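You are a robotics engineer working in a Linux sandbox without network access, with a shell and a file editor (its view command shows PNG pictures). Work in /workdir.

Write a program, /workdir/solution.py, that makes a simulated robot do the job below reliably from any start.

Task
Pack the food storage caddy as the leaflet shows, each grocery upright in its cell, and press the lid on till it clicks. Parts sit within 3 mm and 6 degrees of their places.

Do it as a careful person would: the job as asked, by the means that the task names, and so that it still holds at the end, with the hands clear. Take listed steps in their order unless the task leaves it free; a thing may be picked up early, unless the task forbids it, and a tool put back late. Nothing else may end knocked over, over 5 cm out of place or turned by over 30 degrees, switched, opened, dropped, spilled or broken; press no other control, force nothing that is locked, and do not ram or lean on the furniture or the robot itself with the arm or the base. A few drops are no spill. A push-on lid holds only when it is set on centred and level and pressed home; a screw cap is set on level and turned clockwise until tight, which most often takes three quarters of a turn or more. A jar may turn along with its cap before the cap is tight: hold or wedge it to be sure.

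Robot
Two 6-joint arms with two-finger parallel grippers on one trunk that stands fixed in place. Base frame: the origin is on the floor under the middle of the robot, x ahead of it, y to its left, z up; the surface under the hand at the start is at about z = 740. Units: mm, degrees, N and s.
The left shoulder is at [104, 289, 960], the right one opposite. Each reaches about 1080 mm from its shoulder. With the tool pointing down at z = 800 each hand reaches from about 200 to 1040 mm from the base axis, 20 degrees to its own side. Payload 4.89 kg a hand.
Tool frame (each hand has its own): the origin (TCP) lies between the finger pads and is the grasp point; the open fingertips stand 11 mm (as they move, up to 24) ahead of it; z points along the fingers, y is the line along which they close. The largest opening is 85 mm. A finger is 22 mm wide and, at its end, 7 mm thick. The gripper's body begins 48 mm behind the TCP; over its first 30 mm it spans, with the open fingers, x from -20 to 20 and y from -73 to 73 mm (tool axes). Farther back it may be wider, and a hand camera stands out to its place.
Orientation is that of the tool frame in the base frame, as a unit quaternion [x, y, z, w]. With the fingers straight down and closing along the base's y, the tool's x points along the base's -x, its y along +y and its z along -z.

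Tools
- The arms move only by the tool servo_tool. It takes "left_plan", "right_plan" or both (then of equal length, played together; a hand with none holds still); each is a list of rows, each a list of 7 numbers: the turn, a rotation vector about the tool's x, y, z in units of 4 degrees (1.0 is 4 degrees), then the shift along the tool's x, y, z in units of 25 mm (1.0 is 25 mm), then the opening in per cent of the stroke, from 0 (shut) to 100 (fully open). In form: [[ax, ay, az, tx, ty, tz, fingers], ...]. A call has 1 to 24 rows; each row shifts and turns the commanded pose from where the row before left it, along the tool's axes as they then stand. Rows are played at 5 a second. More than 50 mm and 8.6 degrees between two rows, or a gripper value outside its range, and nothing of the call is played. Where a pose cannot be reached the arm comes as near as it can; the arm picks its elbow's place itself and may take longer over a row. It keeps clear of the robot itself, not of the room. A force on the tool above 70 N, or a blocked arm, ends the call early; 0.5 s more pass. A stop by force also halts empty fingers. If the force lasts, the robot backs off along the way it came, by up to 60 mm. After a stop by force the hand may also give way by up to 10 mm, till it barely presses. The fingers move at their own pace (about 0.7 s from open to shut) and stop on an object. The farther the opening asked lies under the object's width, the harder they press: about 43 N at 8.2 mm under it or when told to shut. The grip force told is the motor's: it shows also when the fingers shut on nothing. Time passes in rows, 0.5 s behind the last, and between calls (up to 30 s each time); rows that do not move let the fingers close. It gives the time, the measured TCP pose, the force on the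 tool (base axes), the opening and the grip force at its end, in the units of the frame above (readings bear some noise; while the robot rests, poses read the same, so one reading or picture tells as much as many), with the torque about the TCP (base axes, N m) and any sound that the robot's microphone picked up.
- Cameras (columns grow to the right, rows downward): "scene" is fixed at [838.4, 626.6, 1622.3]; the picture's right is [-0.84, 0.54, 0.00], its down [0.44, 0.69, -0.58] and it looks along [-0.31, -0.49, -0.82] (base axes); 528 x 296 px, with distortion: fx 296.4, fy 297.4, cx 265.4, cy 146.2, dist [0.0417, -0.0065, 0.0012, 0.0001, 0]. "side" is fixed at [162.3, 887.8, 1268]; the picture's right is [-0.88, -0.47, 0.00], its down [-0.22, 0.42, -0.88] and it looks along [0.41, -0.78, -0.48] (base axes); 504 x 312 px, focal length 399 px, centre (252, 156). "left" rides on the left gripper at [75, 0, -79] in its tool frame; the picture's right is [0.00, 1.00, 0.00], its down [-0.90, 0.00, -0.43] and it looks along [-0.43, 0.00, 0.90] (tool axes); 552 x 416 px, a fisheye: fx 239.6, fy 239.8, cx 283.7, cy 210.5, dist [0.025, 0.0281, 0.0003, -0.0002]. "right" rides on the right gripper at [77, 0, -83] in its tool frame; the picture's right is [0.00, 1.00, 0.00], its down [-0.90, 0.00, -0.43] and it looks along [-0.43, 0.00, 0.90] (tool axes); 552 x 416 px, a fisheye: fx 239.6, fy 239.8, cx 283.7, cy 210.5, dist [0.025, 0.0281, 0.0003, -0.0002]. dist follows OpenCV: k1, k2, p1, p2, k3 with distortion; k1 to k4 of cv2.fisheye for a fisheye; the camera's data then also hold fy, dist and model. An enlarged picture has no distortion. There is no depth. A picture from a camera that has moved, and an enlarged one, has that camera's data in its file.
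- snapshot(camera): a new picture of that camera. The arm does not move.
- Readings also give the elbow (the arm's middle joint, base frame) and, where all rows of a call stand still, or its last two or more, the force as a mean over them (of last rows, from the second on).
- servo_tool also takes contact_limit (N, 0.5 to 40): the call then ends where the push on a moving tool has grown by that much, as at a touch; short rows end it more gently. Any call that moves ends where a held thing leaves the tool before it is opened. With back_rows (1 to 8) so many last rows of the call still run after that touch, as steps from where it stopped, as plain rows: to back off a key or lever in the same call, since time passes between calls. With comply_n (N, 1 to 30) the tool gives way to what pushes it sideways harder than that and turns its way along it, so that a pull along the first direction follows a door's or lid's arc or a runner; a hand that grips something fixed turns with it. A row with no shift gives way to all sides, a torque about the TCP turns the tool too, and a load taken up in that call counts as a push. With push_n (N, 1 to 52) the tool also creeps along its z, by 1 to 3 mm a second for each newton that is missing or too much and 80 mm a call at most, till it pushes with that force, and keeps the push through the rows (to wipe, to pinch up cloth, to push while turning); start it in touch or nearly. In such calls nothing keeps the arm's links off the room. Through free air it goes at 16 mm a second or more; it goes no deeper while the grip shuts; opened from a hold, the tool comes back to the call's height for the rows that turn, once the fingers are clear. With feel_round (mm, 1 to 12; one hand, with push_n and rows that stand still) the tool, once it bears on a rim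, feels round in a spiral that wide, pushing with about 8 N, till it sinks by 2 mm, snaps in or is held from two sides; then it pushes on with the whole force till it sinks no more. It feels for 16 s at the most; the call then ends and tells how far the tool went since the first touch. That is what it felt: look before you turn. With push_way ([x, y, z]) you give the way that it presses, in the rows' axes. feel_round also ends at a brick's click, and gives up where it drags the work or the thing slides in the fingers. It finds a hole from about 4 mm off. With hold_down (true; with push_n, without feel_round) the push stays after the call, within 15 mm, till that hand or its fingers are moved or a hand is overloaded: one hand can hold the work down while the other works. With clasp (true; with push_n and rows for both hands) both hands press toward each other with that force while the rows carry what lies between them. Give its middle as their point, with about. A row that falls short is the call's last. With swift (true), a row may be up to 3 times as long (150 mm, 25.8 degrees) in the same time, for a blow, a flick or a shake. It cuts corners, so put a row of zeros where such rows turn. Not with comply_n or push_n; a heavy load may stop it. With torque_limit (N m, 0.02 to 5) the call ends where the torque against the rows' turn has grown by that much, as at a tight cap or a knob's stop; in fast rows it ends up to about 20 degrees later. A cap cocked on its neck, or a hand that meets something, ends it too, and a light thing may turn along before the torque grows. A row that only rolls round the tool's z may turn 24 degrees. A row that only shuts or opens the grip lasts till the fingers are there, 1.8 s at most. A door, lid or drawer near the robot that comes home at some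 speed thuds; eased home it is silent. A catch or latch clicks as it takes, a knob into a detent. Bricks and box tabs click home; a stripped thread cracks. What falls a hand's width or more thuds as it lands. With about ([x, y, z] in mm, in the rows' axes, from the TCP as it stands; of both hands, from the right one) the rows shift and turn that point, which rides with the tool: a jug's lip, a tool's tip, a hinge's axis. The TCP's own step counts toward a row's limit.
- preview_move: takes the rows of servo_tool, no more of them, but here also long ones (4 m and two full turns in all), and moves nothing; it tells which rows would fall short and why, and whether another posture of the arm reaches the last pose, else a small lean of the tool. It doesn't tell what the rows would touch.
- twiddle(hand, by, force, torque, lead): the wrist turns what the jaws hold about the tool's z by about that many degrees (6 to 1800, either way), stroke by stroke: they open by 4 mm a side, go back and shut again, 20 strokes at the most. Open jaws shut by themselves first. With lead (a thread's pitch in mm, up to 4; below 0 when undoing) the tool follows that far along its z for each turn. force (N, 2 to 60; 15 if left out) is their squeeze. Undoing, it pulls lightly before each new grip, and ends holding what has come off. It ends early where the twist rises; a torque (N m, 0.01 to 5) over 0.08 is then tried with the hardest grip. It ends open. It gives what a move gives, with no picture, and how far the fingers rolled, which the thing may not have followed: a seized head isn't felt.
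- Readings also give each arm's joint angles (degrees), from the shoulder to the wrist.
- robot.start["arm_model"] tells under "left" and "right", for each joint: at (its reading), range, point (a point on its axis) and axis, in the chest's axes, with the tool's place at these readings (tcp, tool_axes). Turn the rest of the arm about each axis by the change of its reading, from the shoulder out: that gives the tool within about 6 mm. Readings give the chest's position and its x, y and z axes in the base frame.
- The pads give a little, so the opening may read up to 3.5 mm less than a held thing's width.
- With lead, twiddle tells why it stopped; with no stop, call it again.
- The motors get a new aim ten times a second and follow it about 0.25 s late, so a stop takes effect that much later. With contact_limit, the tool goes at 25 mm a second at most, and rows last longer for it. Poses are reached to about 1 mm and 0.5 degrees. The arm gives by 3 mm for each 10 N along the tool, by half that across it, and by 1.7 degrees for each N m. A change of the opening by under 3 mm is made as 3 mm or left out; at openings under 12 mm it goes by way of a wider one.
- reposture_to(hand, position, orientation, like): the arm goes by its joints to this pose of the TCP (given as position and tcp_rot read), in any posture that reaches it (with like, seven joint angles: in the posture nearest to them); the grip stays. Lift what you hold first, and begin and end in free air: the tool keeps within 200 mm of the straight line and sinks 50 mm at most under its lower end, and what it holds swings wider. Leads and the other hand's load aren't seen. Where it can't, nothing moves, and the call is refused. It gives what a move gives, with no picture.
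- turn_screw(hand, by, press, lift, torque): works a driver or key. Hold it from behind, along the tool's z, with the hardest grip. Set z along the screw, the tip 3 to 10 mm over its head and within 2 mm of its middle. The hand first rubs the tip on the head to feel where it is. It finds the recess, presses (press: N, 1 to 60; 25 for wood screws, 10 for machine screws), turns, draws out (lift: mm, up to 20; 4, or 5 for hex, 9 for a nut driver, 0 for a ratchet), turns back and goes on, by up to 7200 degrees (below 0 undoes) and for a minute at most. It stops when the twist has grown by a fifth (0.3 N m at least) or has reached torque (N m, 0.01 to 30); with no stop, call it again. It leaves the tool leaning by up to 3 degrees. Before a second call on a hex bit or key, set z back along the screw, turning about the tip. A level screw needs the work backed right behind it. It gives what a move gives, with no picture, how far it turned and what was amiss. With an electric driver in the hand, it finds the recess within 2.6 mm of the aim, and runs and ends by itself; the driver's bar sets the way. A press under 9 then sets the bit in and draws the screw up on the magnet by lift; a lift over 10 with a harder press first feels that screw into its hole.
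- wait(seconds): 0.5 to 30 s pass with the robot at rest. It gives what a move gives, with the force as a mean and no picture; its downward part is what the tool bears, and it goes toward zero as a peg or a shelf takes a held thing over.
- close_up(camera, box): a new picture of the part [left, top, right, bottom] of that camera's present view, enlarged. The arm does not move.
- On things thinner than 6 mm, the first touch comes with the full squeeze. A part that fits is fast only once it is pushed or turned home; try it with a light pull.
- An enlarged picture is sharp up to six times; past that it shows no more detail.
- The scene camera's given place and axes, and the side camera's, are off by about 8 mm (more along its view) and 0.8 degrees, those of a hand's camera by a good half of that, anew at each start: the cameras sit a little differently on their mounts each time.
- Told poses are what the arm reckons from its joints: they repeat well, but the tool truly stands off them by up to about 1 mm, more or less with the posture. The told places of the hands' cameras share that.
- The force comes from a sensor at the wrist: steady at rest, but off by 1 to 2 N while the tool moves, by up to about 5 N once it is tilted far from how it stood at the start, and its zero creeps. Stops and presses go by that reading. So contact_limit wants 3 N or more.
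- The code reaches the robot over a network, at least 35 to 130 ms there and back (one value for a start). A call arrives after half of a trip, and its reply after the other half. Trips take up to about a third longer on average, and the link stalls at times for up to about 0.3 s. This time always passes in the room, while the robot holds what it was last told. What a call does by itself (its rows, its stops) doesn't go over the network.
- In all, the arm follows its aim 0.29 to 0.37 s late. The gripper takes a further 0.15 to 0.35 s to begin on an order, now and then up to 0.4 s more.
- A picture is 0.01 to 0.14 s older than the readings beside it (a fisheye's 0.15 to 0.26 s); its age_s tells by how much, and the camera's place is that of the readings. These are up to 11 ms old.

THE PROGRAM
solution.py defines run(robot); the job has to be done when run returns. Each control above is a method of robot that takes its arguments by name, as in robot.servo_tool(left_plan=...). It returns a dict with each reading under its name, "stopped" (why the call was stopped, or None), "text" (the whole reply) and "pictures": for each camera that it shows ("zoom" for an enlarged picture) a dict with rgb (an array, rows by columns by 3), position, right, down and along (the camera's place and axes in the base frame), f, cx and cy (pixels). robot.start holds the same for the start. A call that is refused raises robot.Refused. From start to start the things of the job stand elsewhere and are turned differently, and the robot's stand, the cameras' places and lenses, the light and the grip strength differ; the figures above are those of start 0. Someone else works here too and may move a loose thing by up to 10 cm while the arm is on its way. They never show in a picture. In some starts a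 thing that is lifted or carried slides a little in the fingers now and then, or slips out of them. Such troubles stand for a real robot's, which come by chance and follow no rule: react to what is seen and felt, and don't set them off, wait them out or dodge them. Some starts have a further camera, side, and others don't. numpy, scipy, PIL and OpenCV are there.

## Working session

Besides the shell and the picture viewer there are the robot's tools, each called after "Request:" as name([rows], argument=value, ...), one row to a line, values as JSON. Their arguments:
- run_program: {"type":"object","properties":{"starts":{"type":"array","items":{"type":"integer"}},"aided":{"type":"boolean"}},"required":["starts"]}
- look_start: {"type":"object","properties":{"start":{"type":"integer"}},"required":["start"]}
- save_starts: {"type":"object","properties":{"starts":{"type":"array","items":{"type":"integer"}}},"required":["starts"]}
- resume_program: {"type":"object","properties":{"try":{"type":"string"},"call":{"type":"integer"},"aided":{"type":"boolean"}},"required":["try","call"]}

Start 0 reads:
clock: 0.0
left_position: [600.9, 459.3, 1060.4]
left_tcp_rot: [0.0, 1.0, 0.0, 0.0]
left_ft_force: [0.0, 0.0, 0.0]
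left_ft_torque: [0.0, 0.0, 0.0]
left_gripper_width: 85.3
left_grasp_force: 0.1
left_joint angles: [-18.5, 5.7, 0.0, 96.2, 101.8, 90.0, -18.5]
left_elbow: [102.0, 426.9, 1383.0]
right_position: [620.6, -104.3, 1024.1]
right_tcp_rot: [0.0, 1.0, 0.0, 0.0]
right_ft_force: [0.0, 0.0, 0.0]
right_ft_torque: [0.0, 0.0, 0.0]
right_gripper_width: 85.3
right_grasp_force: 0.0
right_joint angles: [17.4, 20.4, 0.0, 83.2, 103.6, 90.0, 17.4]
right_elbow: [198.8, -368.9, 1358.0]
chest position: [-0.0, 0.2, 960.0]
chest axes: [[1.0, 0.0, 0.0], [0.0, 1.0, 0.0], [0.0, 0.0, 1.0]]
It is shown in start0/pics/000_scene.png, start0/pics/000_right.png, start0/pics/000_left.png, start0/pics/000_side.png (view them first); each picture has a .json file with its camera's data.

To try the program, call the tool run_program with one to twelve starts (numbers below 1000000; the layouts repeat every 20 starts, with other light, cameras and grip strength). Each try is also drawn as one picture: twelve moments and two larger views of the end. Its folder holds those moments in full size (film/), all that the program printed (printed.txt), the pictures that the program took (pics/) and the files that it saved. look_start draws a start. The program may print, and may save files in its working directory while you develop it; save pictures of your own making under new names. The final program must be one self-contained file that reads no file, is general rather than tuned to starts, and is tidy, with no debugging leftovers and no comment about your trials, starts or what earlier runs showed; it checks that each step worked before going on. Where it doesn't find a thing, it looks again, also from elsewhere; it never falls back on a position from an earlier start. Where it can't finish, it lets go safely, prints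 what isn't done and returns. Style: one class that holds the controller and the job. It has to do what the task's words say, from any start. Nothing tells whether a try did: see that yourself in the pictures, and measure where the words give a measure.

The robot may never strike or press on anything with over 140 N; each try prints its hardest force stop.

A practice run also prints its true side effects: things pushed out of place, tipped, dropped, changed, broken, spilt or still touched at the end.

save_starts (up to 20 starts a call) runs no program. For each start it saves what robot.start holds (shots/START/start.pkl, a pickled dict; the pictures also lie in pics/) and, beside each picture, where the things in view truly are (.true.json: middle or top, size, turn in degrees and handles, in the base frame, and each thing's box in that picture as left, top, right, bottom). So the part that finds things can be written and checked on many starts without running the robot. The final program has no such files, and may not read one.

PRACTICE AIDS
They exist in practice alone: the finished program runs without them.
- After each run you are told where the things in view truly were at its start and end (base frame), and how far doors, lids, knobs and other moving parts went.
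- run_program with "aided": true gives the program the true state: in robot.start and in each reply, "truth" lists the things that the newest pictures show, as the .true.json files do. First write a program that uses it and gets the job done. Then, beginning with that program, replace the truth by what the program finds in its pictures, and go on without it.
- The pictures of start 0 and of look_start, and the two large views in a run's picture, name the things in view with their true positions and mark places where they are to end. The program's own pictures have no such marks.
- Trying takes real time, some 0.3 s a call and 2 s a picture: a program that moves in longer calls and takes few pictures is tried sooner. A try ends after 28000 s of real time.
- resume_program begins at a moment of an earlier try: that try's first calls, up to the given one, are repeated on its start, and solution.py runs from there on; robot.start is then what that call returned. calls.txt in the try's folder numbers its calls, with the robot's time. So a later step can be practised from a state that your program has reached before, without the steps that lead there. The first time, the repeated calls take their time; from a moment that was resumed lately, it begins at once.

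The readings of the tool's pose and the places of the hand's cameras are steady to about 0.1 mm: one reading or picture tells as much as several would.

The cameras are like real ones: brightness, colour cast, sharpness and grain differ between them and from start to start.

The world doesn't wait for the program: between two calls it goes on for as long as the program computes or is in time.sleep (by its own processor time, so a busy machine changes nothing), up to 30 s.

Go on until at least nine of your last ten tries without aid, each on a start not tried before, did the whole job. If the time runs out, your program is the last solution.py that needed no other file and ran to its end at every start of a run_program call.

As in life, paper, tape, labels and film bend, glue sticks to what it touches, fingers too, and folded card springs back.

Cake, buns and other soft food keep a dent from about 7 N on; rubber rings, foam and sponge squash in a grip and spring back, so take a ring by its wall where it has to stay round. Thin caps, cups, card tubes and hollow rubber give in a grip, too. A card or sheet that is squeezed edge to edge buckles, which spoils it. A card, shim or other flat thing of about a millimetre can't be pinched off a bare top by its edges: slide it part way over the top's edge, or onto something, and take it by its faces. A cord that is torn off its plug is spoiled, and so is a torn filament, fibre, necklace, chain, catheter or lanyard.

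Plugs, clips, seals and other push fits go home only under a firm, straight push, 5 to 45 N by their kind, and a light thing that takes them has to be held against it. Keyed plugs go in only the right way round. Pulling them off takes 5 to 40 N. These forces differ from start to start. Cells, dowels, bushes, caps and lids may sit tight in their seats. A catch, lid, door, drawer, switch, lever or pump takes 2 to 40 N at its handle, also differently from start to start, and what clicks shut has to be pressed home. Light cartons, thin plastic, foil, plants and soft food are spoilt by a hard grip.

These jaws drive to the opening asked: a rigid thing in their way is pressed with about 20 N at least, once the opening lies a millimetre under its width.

```bash
cd /workdir; ls -laR . | head -60; cat start0/pics/*.json; nproc; free -g; python3 -c "import cv2, numpy, scipy; print(cv2.__version__, numpy.__version__, scipy.__version__)"
```

```text
.:
total 16
drwxr-xr-x  4 agent agent 4096 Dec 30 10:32 .
drwxr-xr-x 22 root  root  4096 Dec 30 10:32 ..
drwxr-xr-x  2 agent agent 4096 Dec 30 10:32 pics
drwxr-xr-x  3 agent agent 4096 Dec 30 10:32 start0

./pics:
total 8
drwxr-xr-x 2 agent agent 4096 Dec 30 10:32 .
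drwxr-xr-x 4 agent agent 4096 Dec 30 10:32 ..

./start0:
total 12
drwxr-xr-x 3 agent agent 4096 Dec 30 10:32 .
drwxr-xr-x 4 agent agent 4096 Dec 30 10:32 ..
drwxr-xr-x 2 agent agent 4096 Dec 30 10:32 pics

./start0/pics:
total 1248
drwxr-xr-x 2 agent agent   4096 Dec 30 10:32 .
drwxr-xr-x 3 agent agent   4096 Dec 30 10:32 ..
-rw-r--r-- 1 agent agent    265 Jan  1  1970 000_left.json
-rw-r--r-- 1 agent agent 345393 Jan  1  1970 000_left.png
-rw-r--r-- 1 agent agent    268 Jan  1  1970 000_right.json
-rw-r--r-- 1 agent agent 359016 Jan  1  1970 000_right.png
-rw-r--r-- 1 agent agent    273 Jan  1  1970 000_scene.json
-rw-r--r-- 1 agent agent 269360 Jan  1  1970 000_scene.png
-rw-r--r-- 1 agent agent    195 Jan  1  1970 000_side.json
-rw-r--r-- 1 agent agent 270826 Jan  1  1970 000_side.png
{"position": [525.9, 459.0, 1139.0], "right": [0.0009, 1.0, 0.0005], "down": [0.903, -0.001, 0.4297], "along": [0.4297, 0.0001, -0.903], "f": 239.6, "cx": 283.7, "cy": 210.5, "fy": 239.8, "dist": [0.025, 0.0281, 0.0003, -0.0002], "model": "fisheye", "age_s": 0.204}{"position": [544.5, -103.8, 1106.8], "right": [0.0012, 1.0, 0.001], "down": [0.9031, -0.0015, 0.4296], "along": [0.4296, 0.0003, -0.9031], "f": 239.6, "cx": 283.7, "cy": 210.5, "fy": 239.8, "dist": [0.025, 0.0281, 0.0003, -0.0002], "model": "fisheye", "age_s": 0.231}{"position": [838.4, 626.6, 1622.3], "right": [-0.8403, 0.5422, 0.0], "down": [0.4424, 0.6857, -0.578], "along": [-0.3134, -0.4857, -0.8161], "f": 296.4, "cx": 265.4, "cy": 146.2, "fy": 297.4, "dist": [0.0417, -0.0065, 0.0012, 0.0001, 0], "model": "radial", "age_s": 0.024}{"position": [162.3, 887.8, 1268.0], "right": [-0.883, -0.4694, 0.0], "down": [-0.2232, 0.4199, -0.8797], "along": [0.4129, -0.7768, -0.4755], "f": 398.8, "cx": 252.0, "cy": 156.0, "age_s": 0.03}2
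               total        used        free      shared  buff/cache   available
Mem:               3           0           3           0           0           3
Swap:              0           0           0
4.12.0 2.3.5 1.16.1
```

View /workdir/start0/pics/000_scene.png

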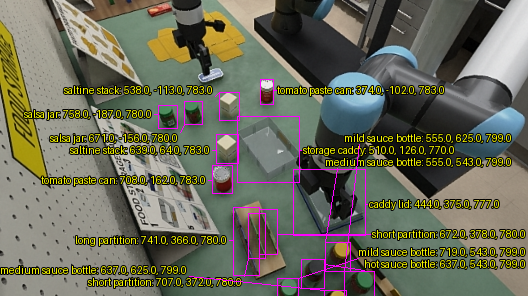

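View /workdir/start0/pics/000_right.png

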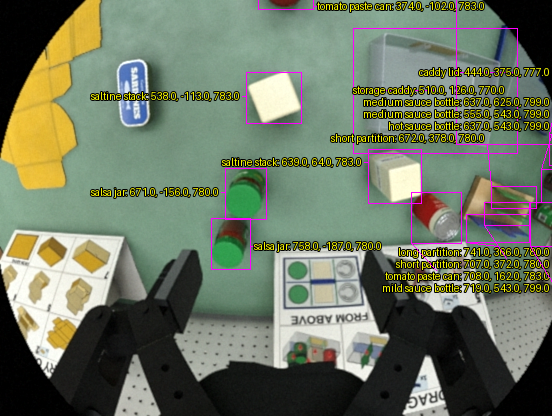

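View /workdir/start0/pics/000_left.png

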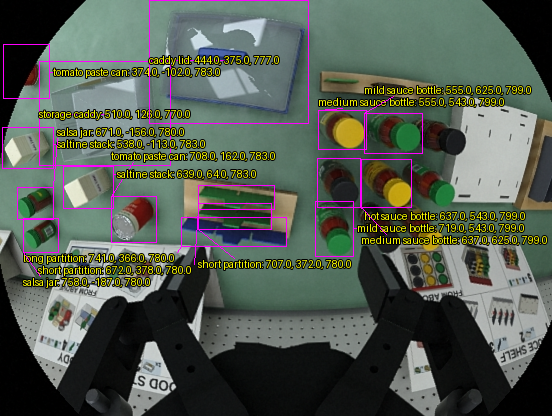

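View /workdir/start0/pics/000_side.png

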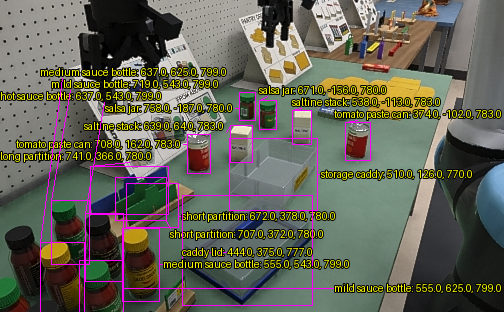

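Request:
save_starts(starts=[0,1,2,3,4,5,6,7,8,9,10,11,12,13,14,15,16,17,18,19])

```text
shots/0: start.pkl, pics/000_scene.true.json, pics/000_right.true.json, pics/000_left.true.json, pics/000_side.true.json
shots/1: start.pkl, pics/000_scene.true.json, pics/000_right.true.json, pics/000_left.true.json, pics/000_side.true.json
shots/2: start.pkl, pics/000_scene.true.json, pics/000_right.true.json, pics/000_left.true.json, pics/000_side.true.json
shots/3: start.pkl, pics/000_scene.true.json, pics/000_right.true.json, pics/000_left.true.json, pics/000_side.true.json
shots/4: start.pkl, pics/000_scene.true.json, pics/000_right.true.json, pics/000_left.true.json, pics/000_side.true.json
shots/5: start.pkl, pics/000_scene.true.json, pics/000_right.true.json, pics/000_left.true.json, pics/000_side.true.json
shots/6: start.pkl, pics/000_scene.true.json, pics/000_right.true.json, pics/000_left.true.json, pics/000_side.true.json
shots/7: start.pkl, pics/000_scene.true.json, pics/000_right.true.json, pics/000_left.true.json, pics/000_side.true.json
shots/8: start.pkl, pics/000_scene.true.json, pics/000_right.true.json, pics/000_left.true.json, pics/000_side.true.json
shots/9: start.pkl, pics/000_scene.true.json, pics/000_right.true.json, pics/000_left.true.json, pics/000_side.true.json
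shots/10: start.pkl, pics/000_scene.true.json, pics/000_right.true.json, pics/000_left.true.json, pics/000_side.true.json
shots/11: start.pkl, pics/000_scene.true.json, pics/000_right.true.json, pics/000_left.true.json, pics/000_side.true.json
shots/12: start.pkl, pics/000_scene.true.json, pics/000_right.true.json, pics/000_left.true.json, pics/000_side.true.json
shots/13: start.pkl, pics/000_scene.true.json, pics/000_right.true.json, pics/000_left.true.json, pics/000_side.true.json
shots/14: start.pkl, pics/000_scene.true.json, pics/000_right.true.json, pics/000_left.true.json, pics/000_side.true.json
shots/15: start.pkl, pics/000_scene.true.json, pics/000_right.true.json, pics/000_left.true.json, pics/000_side.true.json
shots/16: start.pkl, pics/000_scene.true.json, pics/000_right.true.json, pics/000_left.true.json, pics/000_side.true.json
shots/17: start.pkl, pics/000_scene.true.json, pics/000_right.true.json, pics/000_left.true.json, pics/000_side.true.json
shots/18: start.pkl, pics/000_scene.true.json, pics/000_right.true.json, pics/000_left.true.json, pics/000_side.true.json
shots/19: start.pkl, pics/000_scene.true.json, pics/000_right.true.json, pics/000_left.true.json, pics/000_side.true.json
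```

```bash
cd /workdir; ls -R shots/0 shots/1; for c in scene right left side; do cat shots/0/pics/000_$c.true.json; echo; done; python3 -c "
import pickle
s=pickle.load(open('shots/0/start.pkl','rb'))
for k,v in s.items():
    if k=='pictures':
        for c,p in v.items(): print(c,{a:(b if a!='rgb' else b.shape) for a,b in p.items()})
    else: print(k,repr(v))
"
```

```text
shots/0:
pics
start.pkl

shots/0/pics:
000_left.json
000_left.png
000_left.true.json
000_right.json
000_right.png
000_right.true.json
000_scene.json
000_scene.png
000_scene.true.json
000_side.json
000_side.png
000_side.true.json

shots/1:
pics
start.pkl

shots/1/pics:
000_left.json
000_left.png
000_left.true.json
000_right.json
000_right.png
000_right.true.json
000_scene.json
000_scene.png
000_scene.true.json
000_side.json
000_side.png
000_side.true.json
{"time_s": 0.0, "things": [{"name": "storage caddy", "centre": [510.0, 126.0, 770.0], "size": [204.0, 137.0, 60.0], "yaw": -90.0, "tilt": 0, "foot_top_z": [740.0, 800.0], "box": [237, 116, 299, 182]}, {"name": "long partition", "centre": [741.0, 366.0, 780.0], "size": [195.0, 3.0, 70.0], "yaw": -100.0, "tilt": 3, "foot_top_z": [745.0, 815.0], "box": [233, 207, 259, 275]}, {"name": "short partition", "centre": [707.0, 372.0, 780.0], "size": [128.0, 3.0, 70.0], "yaw": -100.0, "tilt": 3, "foot_top_z": [745.0, 815.0], "box": [248, 213, 265, 258]}, {"name": "short partition", "centre": [672.0, 378.0, 780.0], "size": [128.0, 3.0, 70.0], "yaw": -100.0, "tilt": 3, "foot_top_z": [745.0, 815.0], "box": [259, 209, 277, 254]}, {"name": "tomato paste can", "centre": [374.0, -102.0, 783.0], "size": [52.0, 52.0, 86.0], "yaw": -31.0, "tilt": 0, "foot_top_z": [740.0, 826.0], "box": [260, 79, 273, 104]}, {"name": "tomato paste can", "centre": [708.0, 162.0, 783.0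], "size": [52.0, 52.0, 86.0], "yaw": 86.0, "tilt": 0, "foot_top_z": [740.0, 826.0], "box": [212, 165, 232, 193]}, {"name": "saltine stack", "centre": [538.0, -113.0, 783.0], "size": [49.0, 49.0, 86.0], "yaw": 111.0, "tilt": 0, "foot_top_z": [740.0, 826.0], "box": [219, 92, 239, 120]}, {"name": "saltine stack", "centre": [639.0, 64.0, 783.0], "size": [49.0, 49.0, 86.0], "yaw": -75.0, "tilt": 0, "foot_top_z": [740.0, 826.0], "box": [216, 134, 238, 163]}, {"name": "salsa jar", "centre": [671.0, -156.0, 780.0], "size": [52.0, 52.0, 80.0], "yaw": -50.0, "tilt": 0, "foot_top_z": [740.0, 820.0], "box": [184, 101, 202, 124]}, {"name": "salsa jar", "centre": [758.0, -187.0, 780.0], "size": [52.0, 52.0, 80.0], "yaw": 96.0, "tilt": 0, "foot_top_z": [740.0, 820.0], "box": [158, 105, 177, 128]}, {"name": "caddy lid", "centre": [444.0, 375.0, 777.0], "size": [212.0, 145.0, 74.0], "yaw": 79.0, "tilt": 0, "foot_top_z": [740.0, 814.0], "box": [293, 169, 365, 235]}, {"name": "hot sauce bottle", "centre": [637.0, 543.0, 799.0], "size": [50.0, 50.0, 118.0], "yaw": -105.0, "tilt": 0, "foot_top_z": [740.0, 858.0], "box": [301, 259, 324, 288]}, {"name": "medium sauce bottle", "centre": [555.0, 543.0, 799.0], "size": [50.0, 50.0, 118.0], "yaw": -115.0, "tilt": 0, "foot_top_z": [740.0, 858.0], "box": [325, 242, 350, 271]}, {"name": "mild sauce bottle", "centre": [719.0, 543.0, 799.0], "size": [50.0, 50.0, 118.0], "yaw": -80.0, "tilt": 0, "foot_top_z": [740.0, 858.0], "box": [277, 278, 298, 297]}, {"name": "medium sauce bottle", "centre": [637.0, 625.0, 799.0], "size": [50.0, 50.0, 118.0], "yaw": -30.0, "tilt": 0, "foot_top_z": [740.0, 858.0], "box": [324, 290, 346, 297]}, {"name": "mild sauce bottle", "centre": [555.0, 625.0, 799.0], "size": [50.0, 50.0, 118.0], "yaw": -55.0, "tilt": 0, "foot_top_z":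 [740.0, 858.0], "box": [344, 271, 374, 298]}]}
{"time_s": 0.0, "things": [{"name": "storage caddy", "centre": [510.0, 126.0, 770.0], "size": [204.0, 137.0, 60.0], "yaw": -90.0, "tilt": 0, "foot_top_z": [740.0, 800.0], "box": [353, 28, 517, 153]}, {"name": "long partition", "centre": [741.0, 366.0, 780.0], "size": [195.0, 3.0, 70.0], "yaw": -100.0, "tilt": 3, "foot_top_z": [745.0, 815.0], "box": [466, 214, 529, 242]}, {"name": "short partition", "centre": [707.0, 372.0, 780.0], "size": [128.0, 3.0, 70.0], "yaw": -100.0, "tilt": 3, "foot_top_z": [745.0, 815.0], "box": [484, 202, 529, 225]}, {"name": "short partition", "centre": [672.0, 378.0, 780.0], "size": [128.0, 3.0, 70.0], "yaw": -100.0, "tilt": 3, "foot_top_z": [745.0, 815.0], "box": [491, 186, 536, 208]}, {"name": "tomato paste can", "centre": [374.0, -102.0, 783.0], "size": [52.0, 52.0, 86.0], "yaw": -31.0, "tilt": 0, "foot_top_z": [740.0, 826.0], "box": [258, -58, 313, 9]}, {"name": "tomato paste can", "centre": [708.0, 162.0, 783.0], "size": [52.0, 52.0, 86.0], "yaw": 86.0, "tilt": 0, "foot_top_z": [740.0, 826.0], "box": [411, 192, 461, 243]}, {"name": "saltine stack", "centre": [538.0, -113.0, 783.0], "size": [49.0, 49.0, 86.0], "yaw": 111.0, "tilt": 0, "foot_top_z": [740.0, 826.0], "box": [246, 72, 301, 123]}, {"name": "saltine stack", "centre": [639.0, 64.0, 783.0], "size": [49.0, 49.0, 86.0], "yaw": -75.0, "tilt": 0, "foot_top_z": [740.0, 826.0], "box": [368, 149, 421, 203]}, {"name": "salsa jar", "centre": [671.0, -156.0, 780.0], "size": [52.0, 52.0, 80.0], "yaw": -50.0, "tilt": 0, "foot_top_z": [740.0, 820.0], "box": [225, 168, 266, 219]}, {"name": "salsa jar", "centre": [758.0, -187.0, 780.0], "size": [52.0, 52.0, 80.0], "yaw": 96.0, "tilt": 0, "foot_top_z": [740.0, 820.0], "box": [211, 218, 250, 269]}, {"name":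 "caddy lid", "centre": [444.0, 375.0, 777.0], "size": [212.0, 145.0, 74.0], "yaw": 79.0, "tilt": 0, "foot_top_z": [740.0, 814.0], "box": [456, -3, 573, 144]}, {"name": "hot sauce bottle", "centre": [637.0, 543.0, 799.0], "size": [50.0, 50.0, 118.0], "yaw": -105.0, "tilt": 0, "foot_top_z": [740.0, 858.0], "box": [541, 169, 577, 202]}, {"name": "medium sauce bottle", "centre": [555.0, 543.0, 799.0], "size": [50.0, 50.0, 118.0], "yaw": -115.0, "tilt": 0, "foot_top_z": [740.0, 858.0], "box": [549, 134, 575, 165]}, {"name": "mild sauce bottle", "centre": [719.0, 543.0, 799.0], "size": [50.0, 50.0, 118.0], "yaw": -80.0, "tilt": 0, "foot_top_z": [740.0, 858.0], "box": [530, 202, 577, 246]}, {"name": "medium sauce bottle", "centre": [637.0, 625.0, 799.0], "size": [50.0, 50.0, 118.0], "yaw": -30.0, "tilt": 0, "foot_top_z": [740.0, 858.0], "box": [563, 173, 576, 182]}, {"name": "mild sauce bottle", "centre": [555.0, 625.0, 799.0], "size": [50.0, 50.0, 118.0], "yaw": -55.0, "tilt": 0, "foot_top_z": [740.0, 858.0]}]}
{"time_s": 0.0, "things": [{"name": "storage caddy", "centre": [510.0, 126.0, 770.0], "size": [204.0, 137.0, 60.0], "yaw": -90.0, "tilt": 0, "foot_top_z": [740.0, 800.0], "box": [39, 61, 170, 165]}, {"name": "long partition", "centre": [741.0, 366.0, 780.0], "size": [195.0, 3.0, 70.0], "yaw": -100.0, "tilt": 3, "foot_top_z": [745.0, 815.0], "box": [181, 217, 286, 246]}, {"name": "short partition", "centre": [707.0, 372.0, 780.0], "size": [128.0, 3.0, 70.0], "yaw": -100.0, "tilt": 3, "foot_top_z": [745.0, 815.0], "box": [198, 203, 271, 229]}, {"name": "short partition", "centre": [672.0, 378.0, 780.0], "size": [128.0, 3.0, 70.0], "yaw": -100.0, "tilt": 3, "foot_top_z": [745.0, 815.0], "box": [198, 185, 274, 209]}, {"name": "tomato paste can", "centre": [374.0, -102.0, 783.0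], "size": [52.0, 52.0, 86.0], "yaw": -31.0, "tilt": 0, "foot_top_z": [740.0, 826.0], "box": [3, 44, 49, 98]}, {"name": "tomato paste can", "centre": [708.0, 162.0, 783.0], "size": [52.0, 52.0, 86.0], "yaw": 86.0, "tilt": 0, "foot_top_z": [740.0, 826.0], "box": [111, 196, 156, 242]}, {"name": "saltine stack", "centre": [538.0, -113.0, 783.0], "size": [49.0, 49.0, 86.0], "yaw": 111.0, "tilt": 0, "foot_top_z": [740.0, 826.0], "box": [2, 127, 53, 168]}, {"name": "saltine stack", "centre": [639.0, 64.0, 783.0], "size": [49.0, 49.0, 86.0], "yaw": -75.0, "tilt": 0, "foot_top_z": [740.0, 826.0], "box": [63, 166, 113, 208]}, {"name": "salsa jar", "centre": [671.0, -156.0, 780.0], "size": [52.0, 52.0, 80.0], "yaw": -50.0, "tilt": 0, "foot_top_z": [740.0, 820.0], "box": [17, 187, 53, 219]}, {"name": "salsa jar", "centre": [758.0, -187.0, 780.0], "size": [52.0, 52.0, 80.0], "yaw": 96.0, "tilt": 0, "foot_top_z": [740.0, 820.0], "box": [23, 218, 58, 252]}, {"name": "caddy lid", "centre": [444.0, 375.0, 777.0], "size": [212.0, 145.0, 74.0], "yaw": 79.0, "tilt": 0, "foot_top_z": [740.0, 814.0], "box": [149, 0, 308, 123]}, {"name": "hot sauce bottle", "centre": [637.0, 543.0, 799.0], "size": [50.0, 50.0, 118.0], "yaw": -105.0, "tilt": 0, "foot_top_z": [740.0, 858.0], "box": [317, 158, 360, 207]}, {"name": "medium sauce bottle", "centre": [555.0, 543.0, 799.0], "size": [50.0, 50.0, 118.0], "yaw": -115.0, "tilt": 0, "foot_top_z": [740.0, 858.0], "box": [318, 110, 366, 149]}, {"name": "mild sauce bottle", "centre": [719.0, 543.0, 799.0], "size": [50.0, 50.0, 118.0], "yaw": -80.0, "tilt": 0, "foot_top_z": [740.0, 858.0], "box": [315, 201, 353, 256]}, {"name": "medium sauce bottle", "centre": [637.0, 625.0, 799.0], "size": [50.0, 50.0, 118.0], "yaw": -30.0, "tilt": 0, "foot_top_z": [740.0, 858.0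], "box": [361, 159, 411, 207]}, {"name": "mild sauce bottle", "centre": [555.0, 625.0, 799.0], "size": [50.0, 50.0, 118.0], "yaw": -55.0, "tilt": 0, "foot_top_z": [740.0, 858.0], "box": [364, 113, 422, 153]}]}
{"time_s": 0.0, "things": [{"name": "storage caddy", "centre": [510.0, 126.0, 770.0], "size": [204.0, 137.0, 60.0], "yaw": -90.0, "tilt": 0, "foot_top_z": [740.0, 800.0], "box": [229, 138, 317, 210]}, {"name": "long partition", "centre": [741.0, 366.0, 780.0], "size": [195.0, 3.0, 70.0], "yaw": -100.0, "tilt": 3, "foot_top_z": [745.0, 815.0], "box": [90, 166, 168, 214]}, {"name": "short partition", "centre": [707.0, 372.0, 780.0], "size": [128.0, 3.0, 70.0], "yaw": -100.0, "tilt": 3, "foot_top_z": [745.0, 815.0], "box": [115, 177, 166, 220]}, {"name": "short partition", "centre": [672.0, 378.0, 780.0], "size": [128.0, 3.0, 70.0], "yaw": -100.0, "tilt": 3, "foot_top_z": [745.0, 815.0], "box": [126, 183, 178, 227]}, {"name": "tomato paste can", "centre": [374.0, -102.0, 783.0], "size": [52.0, 52.0, 86.0], "yaw": -31.0, "tilt": 0, "foot_top_z": [740.0, 826.0], "box": [345, 122, 370, 160]}, {"name": "tomato paste can", "centre": [708.0, 162.0, 783.0], "size": [52.0, 52.0, 86.0], "yaw": 86.0, "tilt": 0, "foot_top_z": [740.0, 826.0], "box": [187, 134, 210, 173]}, {"name": "saltine stack", "centre": [538.0, -113.0, 783.0], "size": [49.0, 49.0, 86.0], "yaw": 111.0, "tilt": 0, "foot_top_z": [740.0, 826.0], "box": [292, 110, 311, 144]}, {"name": "saltine stack", "centre": [639.0, 64.0, 783.0], "size": [49.0, 49.0, 86.0], "yaw": -75.0, "tilt": 0, "foot_top_z": [740.0, 826.0], "box": [230, 125, 252, 162]}, {"name": "salsa jar", "centre": [671.0, -156.0, 780.0], "size": [52.0, 52.0, 80.0], "yaw": -50.0, "tilt": 0, "foot_top_z": [740.0, 820.0], "box": [259, 100, 276, 129]}, {"name":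 "salsa jar", "centre": [758.0, -187.0, 780.0], "size": [52.0, 52.0, 80.0], "yaw": 96.0, "tilt": 0, "foot_top_z": [740.0, 820.0], "box": [239, 92, 255, 120]}, {"name": "caddy lid", "centre": [444.0, 375.0, 777.0], "size": [212.0, 145.0, 74.0], "yaw": 79.0, "tilt": 0, "foot_top_z": [740.0, 814.0], "box": [182, 195, 312, 305]}, {"name": "hot sauce bottle", "centre": [637.0, 543.0, 799.0], "size": [50.0, 50.0, 118.0], "yaw": -105.0, "tilt": 0, "foot_top_z": [740.0, 858.0], "box": [85, 213, 123, 281]}, {"name": "medium sauce bottle", "centre": [555.0, 543.0, 799.0], "size": [50.0, 50.0, 118.0], "yaw": -115.0, "tilt": 0, "foot_top_z": [740.0, 858.0], "box": [122, 228, 159, 301]}, {"name": "mild sauce bottle", "centre": [719.0, 543.0, 799.0], "size": [50.0, 50.0, 118.0], "yaw": -80.0, "tilt": 0, "foot_top_z": [740.0, 858.0], "box": [51, 200, 89, 264]}, {"name": "medium sauce bottle", "centre": [637.0, 625.0, 799.0], "size": [50.0, 50.0, 118.0], "yaw": -30.0, "tilt": 0, "foot_top_z": [740.0, 858.0], "box": [40, 242, 84, 312]}, {"name": "mild sauce bottle", "centre": [555.0, 625.0, 799.0], "size": [50.0, 50.0, 118.0], "yaw": -55.0, "tilt": 0, "foot_top_z": [740.0, 858.0], "box": [79, 260, 123, 312]}]}
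stopped None
text 'clock: 0.0\nleft_position: [600.9, 459.3, 1060.4]\nleft_tcp_rot: [0.0, 1.0, 0.0, 0.0]\nleft_ft_force: [0.0, 0.0, 0.0]\nleft_ft_torque: [0.0, 0.0, 0.0]\nleft_gripper_width: 85.3\nleft_grasp_force: 0.1\nleft_joint angles: [-18.5, 5.7, 0.0, 96.2, 101.8, 90.0, -18.5]\nleft_elbow: [102.0, 426.9, 1383.0]\nright_position: [620.6, -104.3, 1024.1]\nright_tcp_rot: [0.0, 1.0, 0.0, 0.0]\nright_ft_force: [0.0, 0.0, 0.0]\nright_ft_torque: [0.0, 0.0, 0.0]\nright_gripper_width: 85.3\nright_grasp_force: 0.0\nright_joint angles: [17.4, 20.4, 0.0, 83.2, 103.6, 90.0, 17.4]\nright_elbow: [198.8, -368.9, 1358.0]\nchest position: [-0.0, 0.2, 960.0]\nchest axes: [[1.0, 0.0, 0.0], [0.0, 1.0, 0.0], [0.0, 0.0, 1.0]]'
clock 0.0
left_position [600.9, 459.3, 1060.4]
left_tcp_rot [0.0, 1.0, 0.0, 0.0]
left_ft_force [0.0, 0.0, 0.0]
left_ft_torque [0.0, 0.0, 0.0]
left_gripper_width 85.3
left_grasp_force 0.1
left_joint angles [-18.5, 5.7, 0.0, 96.2, 101.8, 90.0, -18.5]
left_elbow [102.0, 426.9, 1383.0]
right_position [620.6, -104.3, 1024.1]
right_tcp_rot [0.0, 1.0, 0.0, 0.0]
right_ft_force [0.0, 0.0, 0.0]
right_ft_torque [0.0, 0.0, 0.0]
right_gripper_width 85.3
right_grasp_force 0.0
right_joint angles [17.4, 20.4, 0.0, 83.2, 103.6, 90.0, 17.4]
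right_elbow [198.8, -368.9, 1358.0]
chest position [-0.0, 0.2, 960.0]
chest axes [[1.0, 0.0, 0.0], [0.0, 1.0, 0.0], [0.0, 0.0, 1.0]]
scene {'position': array([ 838.4,  626.6, 1622.3]), 'right': array([-0.8403,  0.5422,  0.    ]), 'down': array([ 0.4424,  0.6857, -0.578 ]), 'along': array([-0.3134, -0.4857, -0.8161]), 'f': 296.4, 'cx': 265.4, 'cy': 146.2, 'fy': 297.4, 'dist': array([ 0.0417, -0.0065,  0.0012,  0.0001,  0.    ]), 'model': 'radial', 'age_s': 0.024, 'rgb': (296, 528, 3)}
right {'position': array([ 544.5, -103.8, 1106.8]), 'right': array([0.0012, 1.    , 0.001 ]), 'down': array([ 0.9031, -0.0015,  0.4296]), 'along': array([ 4.296e-01,  3.000e-04, -9.031e-01]), 'f': 239.6, 'cx': 283.7, 'cy': 210.5, 'fy': 239.8, 'dist': array([ 0.025 ,  0.0281,  0.0003, -0.0002]), 'model': 'fisheye', 'age_s': 0.231, 'rgb': (416, 552, 3)}
left {'position': array([ 525.9,  459. , 1139. ]), 'right': array([9.e-04, 1.e+00, 5.e-04]), 'down': array([ 0.903 , -0.001 ,  0.4297]), 'along': array([ 4.297e-01,  1.000e-04, -9.030e-01]), 'f': 239.6, 'cx': 283.7, 'cy': 210.5, 'fy': 239.8, 'dist': array([ 0.025 ,  0.0281,  0.0003, -0.0002]), 'model': 'fisheye', 'age_s': 0.204, 'rgb': (416, 552, 3)}
side {'position': array([ 162.3,  887.8, 1268. ]), 'right': array([-0.883 , -0.4694,  0.    ]), 'down': array([-0.2232,  0.4199, -0.8797]), 'along': array([ 0.4129, -0.7768, -0.4755]), 'f': 398.8, 'cx': 252.0, 'cy': 156.0, 'age_s': 0.03, 'rgb': (312, 504, 3)}
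arm_model {'left': {'at': [-18.47, 5.65, 0.0, 96.18, 101.82, 89.98, -18.47], 'range': [[-170.0, 170.0], [-95.0, 112.0], [0.0, 0.0], [2.0, 164.0], [-66.0, 273.0], [-170.0, 170.0], [-175.0, 175.0]], 'point': [[60.0, 420.0, 0.0], [103.7, 289.1, 0.0], [103.7, 289.1, 0.0], [101.9, 426.6, 422.9], [465.8, 548.2, 342.5], [506.1, 427.7, 342.5], [600.9, 459.4, 242.5]], 'axis': [[0.0, 0.0, -1.0], [-0.3169, 0.9485, 0.0], [0.0, 0.0, 0.0], [-0.3169, 0.9485, 0.0], [0.3169, -0.9485, 0.0], [0.9485, 0.3169, -0.0003], [0.0001, 0.0005, 1.0]], 'slides': [False, False, False, False, False, False, False], 'tcp': [600.9, 459.3, 100.5], 'tool_axes': [[-1.0, -0.0001, 0.0001], [-0.0001, 1.0, -0.0005], [-0.0001, -0.0005, -1.0]]}, 'right': {'at': [17.37, 20.42, 0.0, 83.17, 103.59, 90.0, 17.38], 'range': [[-170.0, 170.0], [-95.0, 112.0], [0.0, 0.0], [2.0, 164.0], [-66.0, 273.0], [-170.0, 170.0], [-175.0, 175.0]], 'point': [[60.0, -420.0, 0.0], [18.8, -288.3, 0.0], [18.8, -288.3, 0.0], [199.5, -369.1, 398.3], [563.1, -255.3, 306.1], [525.2, -134.1, 306.1], [620.6, -104.3, 206.1]], 'axis': [[0.0, 0.0, 1.0], [-0.2985, 0.9544, 0.0], [0.0, 0.0, 0.0], [-0.2985, 0.9544, 0.0], [0.2985, -0.9544, 0.0], [-0.9544, -0.2985, 0.0001], [-0.0002, 0.0, -1.0]], 'slides': [False, False, False, False, False, False, False], 'tcp': [620.6, -104.3, 64.1], 'tool_axes': [[-1.0, 0.0002, 0.0002], [0.0002, 1.0, 0.0], [-0.0002, 0.0, -1.0]]}}
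```

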